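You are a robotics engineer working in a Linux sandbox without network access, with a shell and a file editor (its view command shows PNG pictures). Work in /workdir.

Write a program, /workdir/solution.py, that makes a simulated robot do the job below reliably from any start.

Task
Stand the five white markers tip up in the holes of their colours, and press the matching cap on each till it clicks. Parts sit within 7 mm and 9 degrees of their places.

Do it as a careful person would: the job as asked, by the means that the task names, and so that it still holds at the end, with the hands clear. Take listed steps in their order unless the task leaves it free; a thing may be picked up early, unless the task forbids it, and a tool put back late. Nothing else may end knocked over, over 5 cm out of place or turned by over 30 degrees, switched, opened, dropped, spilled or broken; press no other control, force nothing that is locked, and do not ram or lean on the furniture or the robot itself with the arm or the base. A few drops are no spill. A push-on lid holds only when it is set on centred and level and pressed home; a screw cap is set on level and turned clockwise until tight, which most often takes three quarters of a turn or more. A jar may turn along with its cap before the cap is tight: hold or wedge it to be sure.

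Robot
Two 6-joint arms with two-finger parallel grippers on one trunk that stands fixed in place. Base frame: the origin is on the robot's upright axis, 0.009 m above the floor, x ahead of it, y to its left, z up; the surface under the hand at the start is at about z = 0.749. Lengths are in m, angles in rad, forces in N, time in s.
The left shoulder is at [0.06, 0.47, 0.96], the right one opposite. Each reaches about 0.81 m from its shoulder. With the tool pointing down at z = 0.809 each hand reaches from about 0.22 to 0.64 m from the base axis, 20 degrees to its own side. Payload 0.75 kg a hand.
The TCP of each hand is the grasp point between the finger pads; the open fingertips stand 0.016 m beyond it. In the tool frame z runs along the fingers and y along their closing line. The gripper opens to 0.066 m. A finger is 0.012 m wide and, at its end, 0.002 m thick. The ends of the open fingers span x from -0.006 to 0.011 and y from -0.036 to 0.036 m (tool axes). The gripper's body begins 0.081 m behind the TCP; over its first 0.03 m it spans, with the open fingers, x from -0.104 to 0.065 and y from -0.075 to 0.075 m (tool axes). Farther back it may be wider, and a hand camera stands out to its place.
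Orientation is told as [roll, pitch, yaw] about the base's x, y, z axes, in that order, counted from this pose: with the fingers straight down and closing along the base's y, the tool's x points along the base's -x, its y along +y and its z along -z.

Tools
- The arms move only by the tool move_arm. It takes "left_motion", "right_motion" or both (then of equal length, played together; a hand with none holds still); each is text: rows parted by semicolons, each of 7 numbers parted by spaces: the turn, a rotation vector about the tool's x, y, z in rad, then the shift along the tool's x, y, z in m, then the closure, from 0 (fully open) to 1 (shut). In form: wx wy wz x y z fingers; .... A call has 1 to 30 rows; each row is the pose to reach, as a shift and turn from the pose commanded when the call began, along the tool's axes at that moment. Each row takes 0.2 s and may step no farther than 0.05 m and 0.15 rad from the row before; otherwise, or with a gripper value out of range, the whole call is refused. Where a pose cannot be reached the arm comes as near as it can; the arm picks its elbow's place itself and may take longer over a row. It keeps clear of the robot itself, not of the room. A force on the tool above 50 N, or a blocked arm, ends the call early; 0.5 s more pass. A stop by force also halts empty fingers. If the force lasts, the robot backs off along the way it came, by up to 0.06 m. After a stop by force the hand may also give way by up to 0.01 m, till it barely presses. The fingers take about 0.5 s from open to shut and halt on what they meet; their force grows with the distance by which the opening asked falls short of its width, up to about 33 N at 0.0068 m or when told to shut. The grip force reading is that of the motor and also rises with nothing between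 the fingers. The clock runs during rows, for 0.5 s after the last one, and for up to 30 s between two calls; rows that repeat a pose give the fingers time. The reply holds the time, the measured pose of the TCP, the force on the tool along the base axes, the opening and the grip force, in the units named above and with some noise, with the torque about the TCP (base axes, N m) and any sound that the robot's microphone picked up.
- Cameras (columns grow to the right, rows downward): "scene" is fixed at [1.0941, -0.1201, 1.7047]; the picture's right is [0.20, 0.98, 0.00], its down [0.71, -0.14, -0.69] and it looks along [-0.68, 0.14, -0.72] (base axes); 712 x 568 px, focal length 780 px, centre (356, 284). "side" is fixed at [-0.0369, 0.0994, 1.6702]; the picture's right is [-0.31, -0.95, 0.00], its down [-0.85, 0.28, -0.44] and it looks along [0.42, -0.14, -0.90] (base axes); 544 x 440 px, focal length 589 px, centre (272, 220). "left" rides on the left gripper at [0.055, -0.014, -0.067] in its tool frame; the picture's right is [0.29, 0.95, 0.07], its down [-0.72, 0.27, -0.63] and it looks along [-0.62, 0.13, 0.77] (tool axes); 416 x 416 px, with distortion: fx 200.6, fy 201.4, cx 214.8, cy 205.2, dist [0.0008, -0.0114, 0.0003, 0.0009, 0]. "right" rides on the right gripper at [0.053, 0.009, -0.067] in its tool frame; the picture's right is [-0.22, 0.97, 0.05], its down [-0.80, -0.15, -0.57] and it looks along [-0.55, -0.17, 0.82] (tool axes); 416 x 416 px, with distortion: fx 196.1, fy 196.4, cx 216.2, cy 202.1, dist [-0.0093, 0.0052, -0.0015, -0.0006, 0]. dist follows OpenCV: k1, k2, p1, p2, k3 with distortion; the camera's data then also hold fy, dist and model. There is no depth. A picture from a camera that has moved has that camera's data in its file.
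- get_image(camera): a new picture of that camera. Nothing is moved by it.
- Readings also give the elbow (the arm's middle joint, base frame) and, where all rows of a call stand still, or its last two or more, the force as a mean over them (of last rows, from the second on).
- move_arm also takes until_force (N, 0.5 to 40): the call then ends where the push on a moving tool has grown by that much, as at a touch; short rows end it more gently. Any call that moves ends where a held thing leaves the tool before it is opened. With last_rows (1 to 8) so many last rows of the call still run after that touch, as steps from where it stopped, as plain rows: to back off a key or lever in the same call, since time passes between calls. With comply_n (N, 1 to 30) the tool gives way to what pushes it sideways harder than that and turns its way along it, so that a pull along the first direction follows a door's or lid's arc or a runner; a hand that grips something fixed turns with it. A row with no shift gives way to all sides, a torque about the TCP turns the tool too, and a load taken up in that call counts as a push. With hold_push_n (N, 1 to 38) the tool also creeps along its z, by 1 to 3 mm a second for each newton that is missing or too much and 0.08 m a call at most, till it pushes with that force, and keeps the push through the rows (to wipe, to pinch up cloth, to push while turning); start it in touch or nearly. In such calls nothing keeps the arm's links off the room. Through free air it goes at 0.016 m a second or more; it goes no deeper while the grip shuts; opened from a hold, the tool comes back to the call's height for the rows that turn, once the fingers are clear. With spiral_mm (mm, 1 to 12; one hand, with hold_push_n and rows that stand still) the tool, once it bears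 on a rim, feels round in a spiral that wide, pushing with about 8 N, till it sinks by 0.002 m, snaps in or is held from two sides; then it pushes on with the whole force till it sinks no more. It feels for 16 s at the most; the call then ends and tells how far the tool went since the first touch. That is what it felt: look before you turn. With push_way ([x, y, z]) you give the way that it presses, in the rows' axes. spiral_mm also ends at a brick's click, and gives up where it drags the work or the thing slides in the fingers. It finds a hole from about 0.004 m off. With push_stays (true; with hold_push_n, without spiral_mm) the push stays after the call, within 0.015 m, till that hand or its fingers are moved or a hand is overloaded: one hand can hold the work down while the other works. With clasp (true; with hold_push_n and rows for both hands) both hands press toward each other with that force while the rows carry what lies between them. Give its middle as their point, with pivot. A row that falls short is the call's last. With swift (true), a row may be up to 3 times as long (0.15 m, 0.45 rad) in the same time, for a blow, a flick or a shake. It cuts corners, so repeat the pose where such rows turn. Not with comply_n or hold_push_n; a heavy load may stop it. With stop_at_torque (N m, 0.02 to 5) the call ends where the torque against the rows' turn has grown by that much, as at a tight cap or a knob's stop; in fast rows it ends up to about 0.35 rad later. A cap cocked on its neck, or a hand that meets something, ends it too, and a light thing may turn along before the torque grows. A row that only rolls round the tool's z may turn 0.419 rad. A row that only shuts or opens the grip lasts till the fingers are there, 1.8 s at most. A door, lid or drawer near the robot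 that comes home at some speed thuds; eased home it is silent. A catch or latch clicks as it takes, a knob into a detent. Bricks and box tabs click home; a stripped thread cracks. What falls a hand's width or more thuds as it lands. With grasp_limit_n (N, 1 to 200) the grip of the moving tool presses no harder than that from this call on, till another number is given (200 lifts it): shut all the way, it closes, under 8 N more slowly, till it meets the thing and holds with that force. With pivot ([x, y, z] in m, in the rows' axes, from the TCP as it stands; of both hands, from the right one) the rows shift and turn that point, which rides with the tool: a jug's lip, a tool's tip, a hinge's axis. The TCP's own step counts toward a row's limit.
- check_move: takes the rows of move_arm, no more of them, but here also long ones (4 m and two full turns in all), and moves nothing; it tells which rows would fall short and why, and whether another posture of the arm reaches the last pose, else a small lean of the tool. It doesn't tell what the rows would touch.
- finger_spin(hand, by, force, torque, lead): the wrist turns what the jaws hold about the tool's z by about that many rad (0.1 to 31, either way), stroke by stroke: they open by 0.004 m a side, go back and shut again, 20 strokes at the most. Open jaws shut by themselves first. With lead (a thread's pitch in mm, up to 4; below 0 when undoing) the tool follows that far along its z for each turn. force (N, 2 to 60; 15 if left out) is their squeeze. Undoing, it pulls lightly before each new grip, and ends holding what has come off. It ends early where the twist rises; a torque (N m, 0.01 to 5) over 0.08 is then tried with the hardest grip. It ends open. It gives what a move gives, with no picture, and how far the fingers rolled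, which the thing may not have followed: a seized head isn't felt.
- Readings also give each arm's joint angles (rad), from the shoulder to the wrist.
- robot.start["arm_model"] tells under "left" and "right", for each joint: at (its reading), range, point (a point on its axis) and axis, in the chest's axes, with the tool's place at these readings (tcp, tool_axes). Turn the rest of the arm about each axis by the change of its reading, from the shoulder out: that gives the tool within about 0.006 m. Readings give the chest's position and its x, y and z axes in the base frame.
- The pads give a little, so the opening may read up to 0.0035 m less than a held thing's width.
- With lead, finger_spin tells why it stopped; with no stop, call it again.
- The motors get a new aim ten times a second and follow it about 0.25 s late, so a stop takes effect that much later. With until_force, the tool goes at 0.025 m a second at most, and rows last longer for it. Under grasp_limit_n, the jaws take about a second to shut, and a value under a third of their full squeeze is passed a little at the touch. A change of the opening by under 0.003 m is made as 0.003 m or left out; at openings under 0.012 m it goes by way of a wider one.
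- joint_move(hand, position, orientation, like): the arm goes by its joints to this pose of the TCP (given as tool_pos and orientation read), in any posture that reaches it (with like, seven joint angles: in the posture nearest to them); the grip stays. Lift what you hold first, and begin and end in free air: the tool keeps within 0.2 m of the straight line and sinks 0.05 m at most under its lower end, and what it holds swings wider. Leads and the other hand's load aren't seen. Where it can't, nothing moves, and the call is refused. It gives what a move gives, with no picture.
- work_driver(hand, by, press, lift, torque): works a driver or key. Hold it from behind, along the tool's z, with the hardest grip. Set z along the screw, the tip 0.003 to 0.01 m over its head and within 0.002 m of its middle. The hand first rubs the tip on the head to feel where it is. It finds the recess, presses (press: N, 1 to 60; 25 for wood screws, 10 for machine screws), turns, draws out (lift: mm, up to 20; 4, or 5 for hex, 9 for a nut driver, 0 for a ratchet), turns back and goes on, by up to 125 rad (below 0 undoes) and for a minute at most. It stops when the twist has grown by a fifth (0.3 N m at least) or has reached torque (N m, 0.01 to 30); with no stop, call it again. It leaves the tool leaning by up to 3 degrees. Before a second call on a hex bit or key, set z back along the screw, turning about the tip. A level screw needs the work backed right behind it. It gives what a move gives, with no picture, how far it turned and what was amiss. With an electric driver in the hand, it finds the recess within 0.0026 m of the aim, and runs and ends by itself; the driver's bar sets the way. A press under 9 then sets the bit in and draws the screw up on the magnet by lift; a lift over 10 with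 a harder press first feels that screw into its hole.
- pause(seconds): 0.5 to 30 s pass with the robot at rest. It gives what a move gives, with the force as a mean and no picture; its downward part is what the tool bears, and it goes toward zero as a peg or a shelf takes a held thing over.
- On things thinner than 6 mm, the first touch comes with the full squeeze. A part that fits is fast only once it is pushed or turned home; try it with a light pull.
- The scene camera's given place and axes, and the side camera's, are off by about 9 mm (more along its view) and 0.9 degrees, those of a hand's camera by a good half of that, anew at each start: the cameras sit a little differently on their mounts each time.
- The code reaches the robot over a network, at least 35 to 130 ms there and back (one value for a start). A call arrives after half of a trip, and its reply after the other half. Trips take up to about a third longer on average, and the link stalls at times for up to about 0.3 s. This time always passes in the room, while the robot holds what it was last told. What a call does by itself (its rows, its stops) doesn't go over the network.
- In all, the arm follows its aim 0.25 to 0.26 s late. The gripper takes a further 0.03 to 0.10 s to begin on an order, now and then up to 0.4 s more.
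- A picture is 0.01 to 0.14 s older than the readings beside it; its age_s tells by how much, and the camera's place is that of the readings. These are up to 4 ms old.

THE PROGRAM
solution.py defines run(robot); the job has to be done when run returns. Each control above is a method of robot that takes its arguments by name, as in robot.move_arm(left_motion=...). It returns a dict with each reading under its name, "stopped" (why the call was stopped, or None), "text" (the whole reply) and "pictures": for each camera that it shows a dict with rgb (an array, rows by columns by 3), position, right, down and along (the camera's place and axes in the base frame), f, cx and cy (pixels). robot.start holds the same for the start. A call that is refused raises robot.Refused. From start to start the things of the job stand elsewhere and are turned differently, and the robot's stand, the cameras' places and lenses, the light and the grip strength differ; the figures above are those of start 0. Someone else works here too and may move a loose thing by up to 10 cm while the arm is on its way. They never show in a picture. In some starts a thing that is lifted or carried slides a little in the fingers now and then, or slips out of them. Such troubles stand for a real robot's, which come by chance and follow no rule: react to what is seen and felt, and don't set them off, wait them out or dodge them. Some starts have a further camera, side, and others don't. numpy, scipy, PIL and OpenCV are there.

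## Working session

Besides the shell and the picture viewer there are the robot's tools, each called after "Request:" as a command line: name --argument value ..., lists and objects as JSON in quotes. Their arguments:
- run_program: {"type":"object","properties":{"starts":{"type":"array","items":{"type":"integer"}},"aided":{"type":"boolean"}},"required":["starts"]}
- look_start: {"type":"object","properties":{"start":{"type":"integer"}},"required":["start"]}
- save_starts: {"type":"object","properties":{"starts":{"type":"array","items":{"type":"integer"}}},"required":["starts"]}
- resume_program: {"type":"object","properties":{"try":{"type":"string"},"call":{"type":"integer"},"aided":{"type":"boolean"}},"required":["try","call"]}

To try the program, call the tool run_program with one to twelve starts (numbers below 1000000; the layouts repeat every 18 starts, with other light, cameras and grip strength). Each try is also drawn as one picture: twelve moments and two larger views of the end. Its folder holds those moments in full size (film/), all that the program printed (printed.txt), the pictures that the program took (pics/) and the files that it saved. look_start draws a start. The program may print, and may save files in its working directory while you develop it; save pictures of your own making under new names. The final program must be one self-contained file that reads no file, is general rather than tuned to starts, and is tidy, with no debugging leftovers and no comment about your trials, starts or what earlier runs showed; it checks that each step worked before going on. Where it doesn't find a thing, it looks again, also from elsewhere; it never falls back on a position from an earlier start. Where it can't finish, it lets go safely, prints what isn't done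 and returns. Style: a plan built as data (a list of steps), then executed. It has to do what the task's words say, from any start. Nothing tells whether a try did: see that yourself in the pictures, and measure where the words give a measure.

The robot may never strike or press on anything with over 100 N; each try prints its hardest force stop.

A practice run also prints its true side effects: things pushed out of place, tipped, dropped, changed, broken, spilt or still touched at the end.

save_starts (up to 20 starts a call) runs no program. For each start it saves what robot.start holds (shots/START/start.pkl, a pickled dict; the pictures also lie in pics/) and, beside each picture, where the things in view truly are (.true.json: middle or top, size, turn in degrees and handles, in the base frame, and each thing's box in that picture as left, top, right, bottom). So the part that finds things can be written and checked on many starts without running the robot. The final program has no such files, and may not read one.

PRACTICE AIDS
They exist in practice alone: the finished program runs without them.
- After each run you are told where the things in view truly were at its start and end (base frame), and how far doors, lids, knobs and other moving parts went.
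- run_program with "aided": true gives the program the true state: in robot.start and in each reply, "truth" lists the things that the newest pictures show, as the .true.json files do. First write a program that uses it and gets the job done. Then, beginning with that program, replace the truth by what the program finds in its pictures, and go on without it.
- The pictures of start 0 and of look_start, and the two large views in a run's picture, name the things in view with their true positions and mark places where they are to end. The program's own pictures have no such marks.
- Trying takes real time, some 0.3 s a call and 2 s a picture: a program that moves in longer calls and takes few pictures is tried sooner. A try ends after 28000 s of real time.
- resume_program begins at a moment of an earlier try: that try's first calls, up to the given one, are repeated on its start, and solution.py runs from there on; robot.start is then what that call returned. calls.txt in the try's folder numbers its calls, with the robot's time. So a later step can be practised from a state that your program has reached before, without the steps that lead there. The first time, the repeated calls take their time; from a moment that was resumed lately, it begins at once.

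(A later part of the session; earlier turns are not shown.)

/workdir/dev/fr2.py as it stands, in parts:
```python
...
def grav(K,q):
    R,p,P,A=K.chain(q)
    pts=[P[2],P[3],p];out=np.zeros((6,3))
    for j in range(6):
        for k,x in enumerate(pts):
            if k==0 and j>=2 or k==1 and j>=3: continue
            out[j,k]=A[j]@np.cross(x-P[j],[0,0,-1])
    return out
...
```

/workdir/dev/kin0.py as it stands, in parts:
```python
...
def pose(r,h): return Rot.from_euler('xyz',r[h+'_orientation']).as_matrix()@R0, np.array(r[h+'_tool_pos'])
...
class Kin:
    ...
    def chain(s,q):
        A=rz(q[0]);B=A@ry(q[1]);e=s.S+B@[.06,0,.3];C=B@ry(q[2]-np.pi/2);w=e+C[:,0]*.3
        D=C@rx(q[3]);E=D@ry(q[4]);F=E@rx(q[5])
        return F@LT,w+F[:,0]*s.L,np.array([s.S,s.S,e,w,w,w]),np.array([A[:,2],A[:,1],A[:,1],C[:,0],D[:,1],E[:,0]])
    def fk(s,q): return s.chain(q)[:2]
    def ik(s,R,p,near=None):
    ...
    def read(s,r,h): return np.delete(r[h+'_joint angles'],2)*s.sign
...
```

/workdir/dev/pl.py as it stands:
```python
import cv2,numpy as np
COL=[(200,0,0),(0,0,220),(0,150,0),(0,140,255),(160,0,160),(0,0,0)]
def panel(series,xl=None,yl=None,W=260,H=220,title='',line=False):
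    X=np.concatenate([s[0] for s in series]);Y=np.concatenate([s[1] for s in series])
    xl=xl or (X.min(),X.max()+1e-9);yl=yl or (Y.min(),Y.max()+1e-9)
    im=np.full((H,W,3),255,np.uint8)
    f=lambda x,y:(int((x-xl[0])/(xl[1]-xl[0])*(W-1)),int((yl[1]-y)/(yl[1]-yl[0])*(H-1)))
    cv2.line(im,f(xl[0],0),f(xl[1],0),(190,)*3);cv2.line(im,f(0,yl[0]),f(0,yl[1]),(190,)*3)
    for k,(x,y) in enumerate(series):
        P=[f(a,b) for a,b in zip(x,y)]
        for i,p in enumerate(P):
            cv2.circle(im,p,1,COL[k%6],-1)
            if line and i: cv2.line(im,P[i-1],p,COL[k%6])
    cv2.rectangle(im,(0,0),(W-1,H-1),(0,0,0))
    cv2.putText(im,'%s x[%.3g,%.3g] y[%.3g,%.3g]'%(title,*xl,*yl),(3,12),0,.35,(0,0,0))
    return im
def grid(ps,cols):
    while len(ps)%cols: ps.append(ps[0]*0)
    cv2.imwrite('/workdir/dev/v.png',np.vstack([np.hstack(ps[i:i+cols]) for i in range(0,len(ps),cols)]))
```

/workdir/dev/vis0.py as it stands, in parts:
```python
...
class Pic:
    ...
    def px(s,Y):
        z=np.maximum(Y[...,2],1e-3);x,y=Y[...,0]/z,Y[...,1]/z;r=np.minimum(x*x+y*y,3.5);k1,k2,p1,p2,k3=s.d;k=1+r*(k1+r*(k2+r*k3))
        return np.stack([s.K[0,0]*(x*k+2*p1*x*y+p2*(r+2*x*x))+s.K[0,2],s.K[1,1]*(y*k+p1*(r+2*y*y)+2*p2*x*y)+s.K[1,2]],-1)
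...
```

```bash
cd /workdir
cat > dev/fr5.py <<'E'
exec(open('dev/fr2.py').read().split('for i,st')[0])
S,L=pickle.load(open(f'runs/004_start6/log.pkl','rb'))
D=[]
for e in L:
    if e['kind'] not in('jm','mv'): continue
    h=e['h'];K=Kin(h)
    q=K.read(e['r'],h);R,p=pose(e['r'],h)
    q=K.ik(R,p,q)
    if e['kind']=='mv':
        d=q-prev
        if (abs(d[:5])>.002).all():
            g=grav(K,q)@[.7,.8,.3]
            qc=q-(g*[0,.032,.024,.13,.06,0]-np.sign(d)*[.002,.0135,.006,.002,.003,.002])
            Ra,pa=K.fk(qc);Rb,pb=K.fk(e['qc'])
            print((pa-pb)*1e3,Rot.from_matrix(Ra@Rb.T).as_rotvec()*1e3,(qc-e['qc'])*1e3,(e['qc']-pq)*1e3)
    prev=q;pq=e['qc']
E
python3 dev/fr5.py
cat > dev/z.py <<'E'
import sys; sys.path.insert(0,'dev')
from kin0 import *
from vis0 import *
S,L=pickle.load(open(f'runs/004_start6/log.pkl','rb'))
E=[(e['r'],e['pic']['pictures']['left'],'left') for e in L if e['kind']=='g'][0:5:2]
for i in (0,6,4): s=pickle.load(open(f'shots/{i}/start.pkl','rb'));E.append((s,s['pictures']['right'],'right'))
ims=[]
for r,p,h in E:
    P=Pic(p);R,t=pose(r,h);w=r[h+'_gripper_width']
    for sg in(-1,1):
        X=np.array([[x,sg*(w/2+y),.016] for x,y in((-.006,0),(.006,0),(.006,.002),(-.006,.002))])
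        u=P.px((X@R.T+t-P.c)@P.R);c=u.mean(0).round()
        im=cv2.resize(cv2.getRectSubPix(p['rgb'][:,:,::-1].copy(),(61,61),tuple(c)),None,fx=5,fy=5,interpolation=cv2.INTER_CUBIC)
        im=(255*(im/255.)**.6).astype(np.uint8)
        cv2.polylines(im,[((u-c+30.5)*5).astype(np.int32)],True,(0,255,0));ims.append(im)
cv2.imwrite('dev/v.png',np.vstack([np.hstack(ims[:6]),np.hstack(ims[6:])]))
E
rm dev/v.png; python3 dev/z.py
```

```text
[-0.91  1.4   0.66] [-0.06 -0.6  -1.72] [ 0.22 -6.3   8.29  3.58 -1.76 -2.96] [ -8.25  40.34 -37.93 -16.31  21.73  -2.29]
[ 1.17 -0.03 -0.76] [-2.78 -2.37  4.05] [ 1.22  4.51 -2.69  4.77  1.78 -8.28] [-10.46  -0.22  38.04   9.62 -23.55 -17.76]
[-0.36 -0.61 -0.03] [-0.38 -3.58 -3.25] [-1.43  0.39  2.03  8.21 -0.49 -6.67] [  0.13  19.08  52.88   0.75  -3.37 -35.65]
[ 0.88  0.44 -0.04] [ 1.7  -1.54 -2.85] [ 2.65 -0.27  1.51  4.61 -3.82 -0.05] [ 14.9  -46.15 -35.03   2.21  53.73 -25.  ]
[ 1.31  0.53 -0.44] [-2.06  0.56  1.74] [ 3.25  1.55 -1.05  1.21 -2.43 -2.28] [-27.75  63.41  32.51 -16.84 -43.44  22.99]
[0.66 0.92 1.17] [-1.84 -1.59  3.63] [ 1.47 -1.85 -0.32 -0.23  1.99 -0.76] [  4.12 -42.05 -18.33  34.52   4.    13.45]
[ 0.17  0.85 -0.65] [0.44 1.69 1.46] [ 1.29 -0.28  1.82 -0.93 -0.55 -0.28] [-20.09  22.52 -21.63  13.48  19.35 -27.96]
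[-0.25  0.3  -0.7 ] [ 5.14 -1.79  3.4 ] [-1.98  2.92 -1.23 -0.18  7.01  0.74] [-10.78  28.67 -10.04 -19.23  10.02  17.15]
[-0.01 -0.75 -0.25] [-4.72 -2.66  1.64] [ -1.4    2.31  -0.53   5.73   1.11 -10.6 ] [ 17.42 -83.95  31.93 -26.79  23.53 -15.87]
[ 0.05  0.67 -0.69] [ 2.2   3.27 -5.34] [ 2.73 -2.45  4.32  0.02 -7.37  4.03] [-12.22  31.25 -61.88  -2.29   1.43 -10.03]
[-0.19 -1.07  1.98] [-1.1  -2.18 -4.74] [-1.56 -2.93 -2.45 -2.38  2.49  5.54] [ 17.85 -40.96  20.67 -11.92  -7.95   2.05]
[ 0.02 -0.4   0.15] [-1.06  1.92 -1.21] [ 0.52  0.57 -1.95 -5.87  1.24  5.82] [ -6.65  50.83 -49.71  47.32 -23.96   2.77]
[-0.32 -1.    0.98] [-3.38 -0.69 -0.83] [-1.3  -1.59 -0.6  -2.66 -0.81  0.94] [-11.43  15.77  17.41  -2.83  -9.84  -3.37]
[-0.68 -0.33 -0.12] [-0.08  2.66  4.63] [-2.04  0.33 -0.87  1.52  3.35 -7.79] [-20.72 -24.26 -13.8  -16.   -16.51 -22.08]
[ 0.12  0.48 -0.47] [-1.35  2.48  2.81] [ 1.76  0.55  0.49 -3.77 -0.31  1.13] [ 13.61  31.82  27.87 -17.22  17.37 -14.55]
[-0.68  0.4   0.17] [-1.28  2.13  6.99] [-0.88 -1.84  1.91  1.8   1.73 -9.55] [ -6.53  47.53 -55.09  23.94 -26.05   9.34]
[-0.25 -1.19  1.22] [-1.49 -1.63  2.93] [-3.25 -0.9  -2.7   4.34  2.59 -8.99] [-17.98 -62.87  49.67   5.29  17.61 -20.78]
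[-1.02  1.2   0.9 ] [ 1.28 -2.06 -1.08] [-0.53 -6.06  6.63  4.02 -0.92 -2.11] [  7.6   41.4   -4.16 -34.46  11.53  18.14]
[ 0.12  1.03 -0.17] [-3.83 -1.78 -2.94] [ 3.26 -2.98  6.75 -4.43 -8.77  7.97] [-12.47  76.58 -36.25 -29.17 -24.1   40.46]
[-0.18  0.24 -0.93] [-0.35  1.69 -0.69] [ 0.9   0.88  1.69 -3.24 -2.04  3.25] [ 16.57 -89.71 -13.62   3.06 -32.07 -10.56]
[-0.12 -0.65 -0.08] [-2.75  0.22  2.58] [-0.87  0.59 -0.3  -0.73 -1.72 -3.57] [-23.61  61.65  62.91 -22.3   31.49   6.72]
[ 0.23 -0.48  0.32] [-2.29 -1.49 -0.64] [-0.06 -0.2  -0.15 -0.56 -2.44  0.47] [ 10.39 -29.85 -21.36  20.03  -8.9   -7.06]
[-0.27  1.15  0.23] [5.74 0.18 1.99] [-0.64 -1.45  0.28  6.65  6.17 -5.56] [-28.47 -39.12  -7.23  -0.05   7.56  19.9 ]
```

View /workdir/dev/v.png

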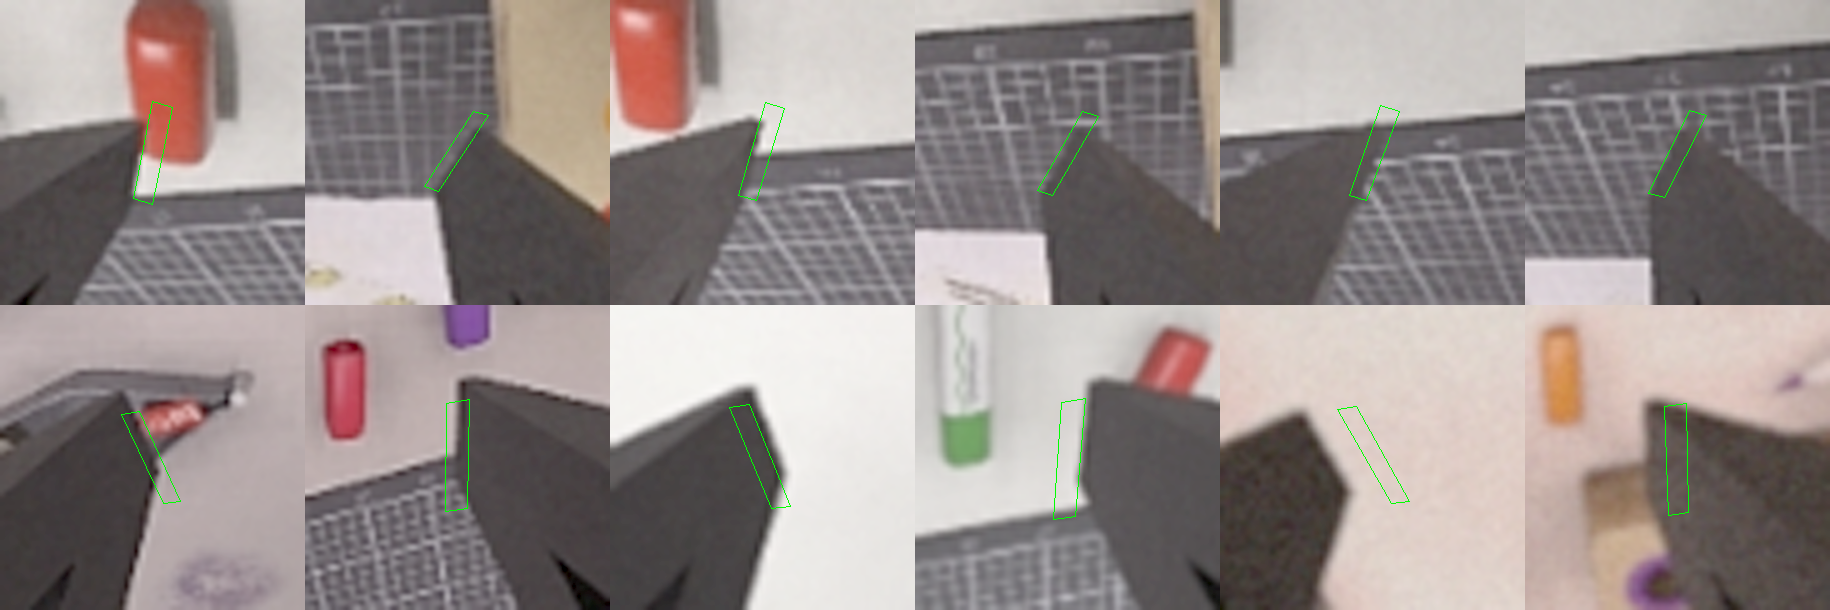

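```bash
cd /workdir; cat > dev/kerr2.py <<'E'
exec(open('dev/fr2.py').read().split('for i,st')[0])
def sk(v): return np.cross(np.eye(3),v)
def blocks(K,v):
    q=v['q'];R,p,P,A=K.chain(q+v.get('off',0));c=p+R@v['cm']
    J=np.vstack([A.T,np.cross(A,c-P).T]);Z=np.zeros((3,3));B={}
    B['off']=J*.05;B['cam']=np.block([[R*.01,Z],[Z,R*.01]]);B['base']=np.vstack([Z,np.eye(3)])*.01
    B['tilt']=np.vstack([np.eye(3),np.cross(np.eye(3),c-K.S).T])[:,:2]*.02
    B['lin']=J*q*.01;B['grav']=J*v['g']*.05
    u=P[2]-P[1];w=P[3]-P[2];B['len']=np.vstack([np.zeros((3,3)),np.c_[u,w,A[1]*.3]])*.02
    B['sin']=np.hstack([J*np.sin(q),J*np.cos(q)])*.01
    B['sin2']=np.hstack([J*np.sin(2*q),J*np.cos(2*q)])*.01
    B['lash']=J*(q-v['qc'])*.2
    B['posj']=np.vstack([J[:3]*0,J[3:]])*.05
    B['aff']=np.vstack([np.zeros((3,9)),np.kron(np.eye(3),c-[.4,0,1])])*.02
    return B,np.r_[Rot.from_matrix(v['R']@(R@v['Rm']).T).as_rotvec(),v['c']-c]
sets=[[],['tilt'],['lin'],['grav'],['len'],['sin'],['sin2'],['lash'],['posj'],['aff'],['lin','len'],['lin','len','lash'],['posj','len'],['sin','len','lash','posj','grav','tilt']]
out={i:[] for i in range(len(sets))};W=np.array([1/.002]*3+[1/.0005]*3)
for st in (0,11,16):
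  A=pickle.load(open(f'dev/cal{st}.pkl','rb'))
  for h in ('left','right'):
    K=Kin(h);V=[v for v in A if v['h']==h and v['n']>150 and v['mad']<.3]
    for v in V:
        R,p=pose(v['r'],h);v['q']=K.ik(R,p,K.read(v['r'],h));v['Rm']=R.T@v['Rg'];v['cm']=R.T@(v['cg']-p);v['g']=grav(K,v['q'])@[.7,.8,.3]
    def solve(s):
        D=[blocks(K,v) for v in V];M=np.vstack([np.hstack([B[k] for k in ['off','cam','base']+s])*W[:,None] for B,e in D]);y=np.concatenate([e*W for B,e in D])
        x=np.linalg.solve(M.T@M+np.eye(M.shape[1]),M.T@y);return x,(M@x-y).reshape(-1,6)/W
    x,_=solve(['lin'])
    for v in V: v['off']=x[:6]*.05
    for i,s in enumerate(sets):
        x,r=solve(s);out[i]+=[np.median(np.linalg.norm(r[:,:3],axis=1))*57.3,np.median(np.linalg.norm(r[:,3:],axis=1))*1e3]
        if s in(['posj'],['len']): print(st,h,s,x[:6]*.05*57.3,x[9:15]*10,x[15:])
for i,s in enumerate(sets): print(np.array(out[i][::2]),np.array(out[i][1::2]),s)
E
python3 dev/kerr2.py
cat > dev/fing.py <<'E'
import sys; sys.path.insert(0,'dev')
from kin0 import *
from vis0 import *
np.set_printoptions(precision=2,suppress=True,linewidth=200)
def shape(x,sg,w):
    x0,x1,y0,y1,z,a,b,c,d=x*1e-3
    return np.array([[x0,y0,z],[x1,y0,z],[x1,y1,z],[a,d,-.02],[b,c,-.02]])*[1,sg,1]+[0,sg*w/2,0]
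E=[]
for i in range(60):
    s=pickle.load(open(f'shots/{i}/start.pkl','rb'))
    for h in('left','right'): E.append([(s,s['pictures'][h],h)])
S,L=pickle.load(open(f'runs/004_start6/log.pkl','rb'))
V=[]
for e in E:
    r,p,h=e[0];P=Pic(p);R,t=pose(r,h);V.append(dict(P=P,R=R.T@P.R,c=R.T@(P.c-t),w=r[h+'_gripper_width'],d=np.zeros(6),h=h))
x=np.array([-6,6,0,2,16,-14,14,12,0.]);x0=x.copy();sx=np.array([2,2,2,2,2,20,20,20,2.])
I=np.array([(0,1,t) for t in np.linspace(.2,.8,7)]+[(0,3,t) for t in np.linspace(.08,.9,14)]+[(2,4,t) for t in np.linspace(.08,.9,14)]);i,j,t=I[:,0].astype(int),I[:,1].astype(int),I[:,2:]
def pr(v,x,d):
    U=[];Nn=[]
    for sg in(-1,1):
        Y=(shape(x,sg,v['w'])-v['c']-d[3:])@(Rot.from_rotvec(d[:3]).as_matrix()@v['R']);u=v['P'].px(Y);e=u[j]-u[i];n=np.c_[e[:,1],-e[:,0]];n/=np.linalg.norm(n,axis=1)[:,None]
        p=v['P'].px(Y[i]*(1-t)+Y[j]*t);n*=np.sign(((p-u.mean(0))*n).sum(1))[:,None];U.append(p);Nn.append(n)
    return np.vstack(U),np.vstack(Nn)
sd=np.array([.005]*3+[.003]*3)
for reach in (16,14,12,10,8,6,4,3,2,2):
    A=np.diag(1/sx**2);b=(x-x0)/sx**2;sv=[];al=[]
    for v in V:
        u,n=pr(v,x,v['d']);tt=np.arange(-reach-2.5,reach+2.51,.5);P=(u[:,None]+tt[None,:,None]*n[:,None]).astype(np.float32)
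        F=cv2.remap(v['P'].im,P[...,0],P[...,1],cv2.INTER_LINEAR).mean(2);G=F[:,2:]-F[:,:-2];g=np.where((F[:,:-10]<.3)&(F[:,10:]>.5),G[:,4:-4],0);k=g.argmax(1);rr=np.arange(len(u));ok=g.max(1)>.05
        w=G[rr[:,None],k[:,None]+np.arange(9)];w=np.maximum(w-.3*w[:,4:5],0);ob=u+n*(tt[5:-5][k]+(w@(np.arange(9)-4.)*.5)/(w.sum(1)+1e-9))[:,None]
        f=lambda x,d:((pr(v,x,d)[0]-ob)*n).sum(1)[ok]
        r=f(x,v['d']);w=1/np.sqrt(1+(r/(.2*reach))**2)/.5
        Jg=np.array([(f(x+e,v['d'])-r)/1e-3 for e in np.eye(9)*1e-3]).T*w[:,None];Jc=np.array([(f(x,v['d']+e)-r)/1e-6 for e in np.eye(6)*1e-6]).T*w[:,None]
        Ci=np.linalg.inv(Jc.T@Jc+np.diag(1/sd**2));B=Jg.T@Jc;g=Jc.T@(r*w)+v['d']/sd**2;A+=Jg.T@Jg-B@Ci@B.T;b+=Jg.T@(r*w)-B@Ci@g;sv.append((v,Ci,B,g));al.append(r)
    dx=-np.linalg.solve(A,b);x=x+dx
    for v,Ci,B,g in sv: v['d']=v['d']-Ci@(g+B.T@dx)
    al=np.concatenate(al)
print(reach,len(al),np.median(abs(al)),x)
for h in('left','right'):
    D=np.array([v['d'] for v in V if v['h']==h])*1e3;print(D.mean(0),D.std(0),abs(D).max(0))
E
python3 dev/fing.py
```

```text
0 left ['len'] [ 0.32  0.03 -0.31  0.07  0.03  0.07] [  3.59   3.48 -10.46  -5.32  -8.32  -1.34] [-0.29 -0.36 -0.6 ]
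0 left ['posj'] [ 0.47 -0.05 -0.26  0.12  0.06  0.11] [ 3.56  3.22 -8.83 -6.83 -6.23 -0.56] [-0.11  0.04 -0.03 -0.45  0.15  0.1 ]
0 right ['len'] [-0.23 -0.18 -0.28 -0.03 -0.07  0.1 ] [-2.09 -0.89  1.52 -4.57  0.34 -1.85] [-0.27 -0.34  0.09]
0 right ['posj'] [-0.2  -0.2  -0.26 -0.04 -0.07  0.11] [-2.12 -0.56  3.04 -6.73 -1.7  -1.25] [-0.03  0.01 -0.01  0.08  0.11 -0.18]
11 left ['len'] [ 0.22  0.06  0.21 -0.05  0.1   0.25] [ 2.67 -1.53 -8.58 11.9  -7.65 -0.43] [-0.48 -0.53 -0.38]
11 left ['posj'] [ 0.26  0.15  0.17 -0.03  0.05  0.29] [ 2.77 -1.98 -6.48  9.79 -3.85 -0.79] [-0.12 -0.04 -0.03 -0.16  0.29  0.05]
11 right ['len'] [ 0.01 -0.07 -0.21  0.01 -0.08  0.03] [-11.48  -3.88   3.09   5.75   3.6   -0.59] [-0.14 -0.26 -0.12]
11 right ['posj'] [ 0.04 -0.1  -0.18  0.03 -0.08  0.04] [-11.55  -3.64   4.8    3.96   1.42   0.72] [-0.02  0.02 -0.01 -0.12 -0.02 -0.09]
16 left ['len'] [ 0.02  0.08 -0.4   0.03 -0.21 -0.08] [ 0.86 -0.05  5.56 -1.27 -3.7  -1.27] [-0.15 -0.25 -0.25]
16 left ['posj'] [ 0.11  0.04 -0.27  0.03 -0.29  0.  ] [ 0.95  0.15  6.47 -2.35 -2.15 -1.62] [-0.07  0.01 -0.1  -0.15  0.15 -0.15]
16 right ['len'] [ 0.05  0.07 -0.26 -0.02 -0.07  0.05] [-0.79 -8.16 -0.56  9.14  2.83 -0.81] [-0.11 -0.2  -0.18]
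16 right ['posj'] [ 0.06  0.05 -0.2  -0.02 -0.11  0.06] [-0.99 -7.58 -0.25  8.07  2.   -0.7 ] [-0.06  0.03 -0.06 -0.02  0.14 -0.29]
[0.24 0.07 0.15 0.12 0.13 0.12] [1.79 0.53 0.89 0.66 0.76 0.57] []
[0.12 0.07 0.13 0.13 0.11 0.12] [0.55 0.52 0.68 0.63 0.54 0.59] ['tilt']
[0.23 0.07 0.14 0.13 0.13 0.12] [1.56 0.46 0.84 0.67 0.7  0.56] ['lin']
[0.24 0.07 0.16 0.13 0.13 0.12] [1.74 0.5  0.92 0.66 0.7  0.55] ['grav']
[0.19 0.07 0.12 0.13 0.12 0.11] [1.55 0.41 0.73 0.68 0.75 0.53] ['len']
[0.21 0.07 0.15 0.12 0.12 0.12] [1.6  0.43 0.82 0.74 0.75 0.54] ['sin']
[0.2  0.07 0.14 0.13 0.13 0.12] [1.65 0.45 0.83 0.75 0.75 0.53] ['sin2']
[0.24 0.07 0.15 0.13 0.13 0.12] [1.75 0.54 0.94 0.69 0.76 0.55] ['lash']
[0.16 0.07 0.11 0.13 0.11 0.11] [1.17 0.47 0.75 0.68 0.62 0.51] ['posj']
[0.16 0.07 0.11 0.13 0.11 0.11] [0.57 0.37 0.52 0.53 0.44 0.46] ['aff']
[0.19 0.07 0.11 0.12 0.12 0.11] [1.56 0.4  0.67 0.71 0.7  0.52] ['lin', 'len']
[0.19 0.06 0.12 0.12 0.12 0.11] [1.58 0.4  0.64 0.68 0.66 0.5 ] ['lin', 'len', 'lash']
[0.16 0.07 0.11 0.13 0.11 0.11] [1.12 0.37 0.59 0.61 0.58 0.46] ['posj', 'len']
[0.09 0.07 0.11 0.12 0.1  0.09] [0.47 0.34 0.47 0.59 0.41 0.47] ['sin', 'len', 'lash', 'posj', 'grav', 'tilt']
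2 6469 0.08227856586901677 [ 1.72 10.52 -2.71 -0.5  10.15 -9.07 16.71 12.54  0.26]
[ 0.41  0.28 -1.09  0.35  0.47  1.11] [4.23 2.91 5.57 3.56 3.06 4.01] [15.93  8.48 23.88  9.8  10.01  9.33]
[ 0.39 -0.35  1.38 -0.81 -2.59 -0.91] [3.18 2.42 4.31 3.82 3.14 5.21] [ 8.27  7.95 11.74  8.74  8.64 13.89]
```

```bash
cd /workdir; python3 - <<'E'
s=open('dev/fing.py').read()
s=s.replace("sx=np.array([2,2,2,2,2,20,20,20,2.])","sx=np.array([5,5,.001,2,.001,20,20,20,.001])")
s+='''
# several openings, one camera
from scipy.optimize import least_squares
V=[]
for e in L:
    if e['kind']=='g' and e['r']['left_gripper_width']>.01:
        P=Pic(e['pic']['pictures']['left']);R,tt=pose(e['r'],'left');V.append(dict(P=P,R=R.T@P.R,c=R.T@(P.c-tt),w=e['r']['left_gripper_width']))
d=np.zeros(7)
for reach in (10,6,4,3,2,2):
    O=[]
    for v in V:
        u,n=pr(dict(v,w=v['w']+d[6]),x,d[:6]);tt=np.arange(-reach-2.5,reach+2.51,.5);P=(u[:,None]+tt[None,:,None]*n[:,None]).astype(np.float32)
        F=cv2.remap(v['P'].im,P[...,0],P[...,1],cv2.INTER_LINEAR).mean(2);G=F[:,2:]-F[:,:-2];g=np.where((F[:,:-10]<.16)&(F[:,10:]>.22),G[:,4:-4],0);k=g.argmax(1);rr=np.arange(len(u));ok=g.max(1)>.03
        w=G[rr[:,None],k[:,None]+np.arange(9)];w=np.maximum(w-.3*w[:,4:5],0);O.append((u+n*(tt[5:-5][k]+(w@(np.arange(9)-4.)*.5)/(w.sum(1)+1e-9))[:,None],n,ok))
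    o=least_squares(lambda d:np.concatenate([((pr(dict(v,w=v['w']+d[6]),x,d[:6])[0]-ob)*n).sum(1)[ok]/.5 for v,(ob,n,ok) in zip(V,O)]+[d[:6]/sd]),d,loss='soft_l1',x_scale=1e-3);d=o.x
print(d*1e3,np.median(abs(o.fun))*.5)
'''
open('dev/fing.py','w').write(s)
E
python3 dev/fing.py
```

```text
2 6401 0.13280814411351102 [-1.98  8.61 -0.   -1.18 16.   -8.95 16.58 12.95  0.  ]
[ 5.73  0.51 -3.76  0.45  0.12  0.49] [4.64 3.56 5.23 3.68 3.07 4.01] [18.77  8.22 24.15 10.36  9.38  9.08]
[-5.45 -0.67  4.12 -0.49 -2.03 -1.72] [3.99 3.27 4.29 3.75 3.21 4.82] [16.84  9.7  13.84  8.56  8.3  14.49]
[  4.3    0.75   1.43   6.76  -5.44 -11.61  20.36] 0.4462150518371002
```

```bash
cd /workdir; python3 - <<'E'
s=open('dev/fing.py').read().split('# several')[0]
s=s.replace("x0,x1,y0,y1,z,a,b,c,d=x*1e-3","x0,x1,y0,y1,z,a,b,c,d,y2,z2=x.reshape(2,-1)[int(sg>0)]*1e-3").replace("[[x0,y0,z],","[[x0,y0+y2,z+z2],")
s=s.replace("x=np.array([-6,6,0,2,16,-14,14,12,0.])","x=np.array([-3,8,0,2,16,-14,14,12,0.,0,0]*2)").replace("sx=np.array([5,5,.001,2,.001,20,20,20,.001])","sx=np.array(eval(sys.argv[1])*2)").replace("np.eye(9)","np.eye(22)").replace("np.median(abs(al)),x)","np.median(abs(al)),*x.reshape(2,-1))")
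open('dev/fing2.py','w').write(s)
E
python3 dev/fing2.py "[5,5,.001,2,.001,20,20,20,.001,.001,.001]"; python3 dev/fing2.py "[5,5,5,2,5,20,20,20,.001,.001,.001]";python3 dev/fing2.py "[5,5,5,2,5,20,20,20,5,2,2]"
```

```text
2 6444 0.1325149908706562 [-1.81  8.76 -0.   -1.22 16.   -8.88 16.67 13.04  0.   -0.    0.  ] [-1.88  8.74 -0.   -1.12 16.   -8.73 16.77 12.84  0.   -0.   -0.  ]
[ 5.88  0.36 -3.73  0.56  0.2   0.57] [4.25 3.46 4.61 3.75 3.12 4.2 ] [13.95  8.42 12.12 10.5   9.4  11.09]
[-5.28 -0.49  3.99 -0.59 -2.22 -1.5 ] [4.03 3.37 4.46 4.   3.07 5.07] [16.84 10.19 13.75  8.45  8.28 14.46]
2 6474 0.08279755732301591 [ 2.02 10.87 -2.93 -0.96 10.   -8.66 16.99 12.12 -0.   -0.    0.  ] [ 2.57 11.19 -2.92 -0.49  8.99 -7.94 17.14 12.04  0.   -0.    0.  ]
[ 0.07  0.32 -1.07  0.57  0.82  0.93] [4.28 2.86 5.67 3.62 2.93 3.78] [16.13  8.33 23.85 10.07 10.15  9.01]
[ 0.21 -0.32  1.38 -0.68 -2.54 -0.82] [3.11 2.41 4.26 3.77 3.11 5.18] [ 7.81  7.86 11.58  8.58  8.56 14.59]
2 6487 0.08169864854413741 [ 3.46 11.97 -4.45 -2.94  8.13 -6.52 17.71  9.29 -1.88 -0.21 -0.41] [ 3.89 12.27 -2.92 -0.58  6.93 -5.86 17.81 11.02 -0.22 -0.01  0.02]
[-0.04  0.33 -1.47  0.52  1.97  0.94] [4.1  2.76 5.34 3.52 2.87 3.72] [13.35  7.98 20.78  9.78 11.3   8.83]
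[ 0.13 -0.33  1.43 -0.66 -2.08 -0.84] [3.12 2.29 4.26 3.69 3.05 5.05] [ 8.36  7.55 11.51  8.43  8.05 14.16]
```

```bash
cd /workdir; python3 dev/fing2.py "[5,5,.001,2,.001,20,20,20,5,.001,.001]"; python3 dev/fing2.py "[5,5,.001,2,5,20,20,20,5,.001,.001]";python3 dev/fing2.py "[5,5,.001,2,5,20,20,20,5,2,2]"
```

```text
2 6500 0.08296494139536675 [ -2.33   7.32  -0.     2.21  16.   -15.15  14.66  17.87   3.52  -0.     0.  ] [ -2.37   7.21  -0.     2.47  16.   -15.23  14.61  17.98   3.52  -0.     0.  ]
[ 0.57  0.27 -1.06  0.58 -0.5   0.24] [4.35 3.3  5.6  3.91 3.19 4.16] [15.41  9.   23.39 10.96  9.31  9.12]
[ 0.1  -0.49  1.3  -0.58 -1.51 -1.88] [3.42 2.67 4.39 4.14 3.32 5.58] [ 8.45  8.41 11.62  9.2   7.87 15.43]
2 6518 0.08365319487629266 [ -2.68   7.11  -0.     1.95  17.43 -15.88  14.74  18.29   3.59  -0.     0.  ] [ -2.02   7.42  -0.     2.7   16.25 -15.12  14.88  18.27   3.62  -0.     0.  ]
[ 0.49  0.44 -1.03  0.68 -0.31  0.84] [4.41 3.36 5.61 3.94 3.2  4.19] [14.53  9.1  21.43 11.14  9.56  9.79]
[-0.03 -0.44  1.29 -0.67 -1.3  -0.84] [3.47 2.71 4.36 4.11 3.34 5.61] [ 8.58  8.44 11.53  9.23  7.71 14.84]
2 6497 0.08294979067644906 [ -2.46   7.13  -0.     1.19  17.92 -15.83  14.89  17.66   3.35  -0.38  -0.74] [ -1.64   7.7   -0.     2.79  15.64 -14.54  15.07  18.     3.56  -0.01   0.04]
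[ 0.51  0.35 -1.37  0.73 -0.07  0.7 ] [4.4  3.34 5.47 3.91 3.21 4.19] [14.49  9.38 21.87 11.12  9.8   9.7 ]
[-0.15 -0.34  1.46 -0.74 -1.15 -0.7 ] [3.44 2.73 4.36 4.09 3.32 5.6 ] [ 8.66  8.4  11.56  9.19  7.53 15.29]
```

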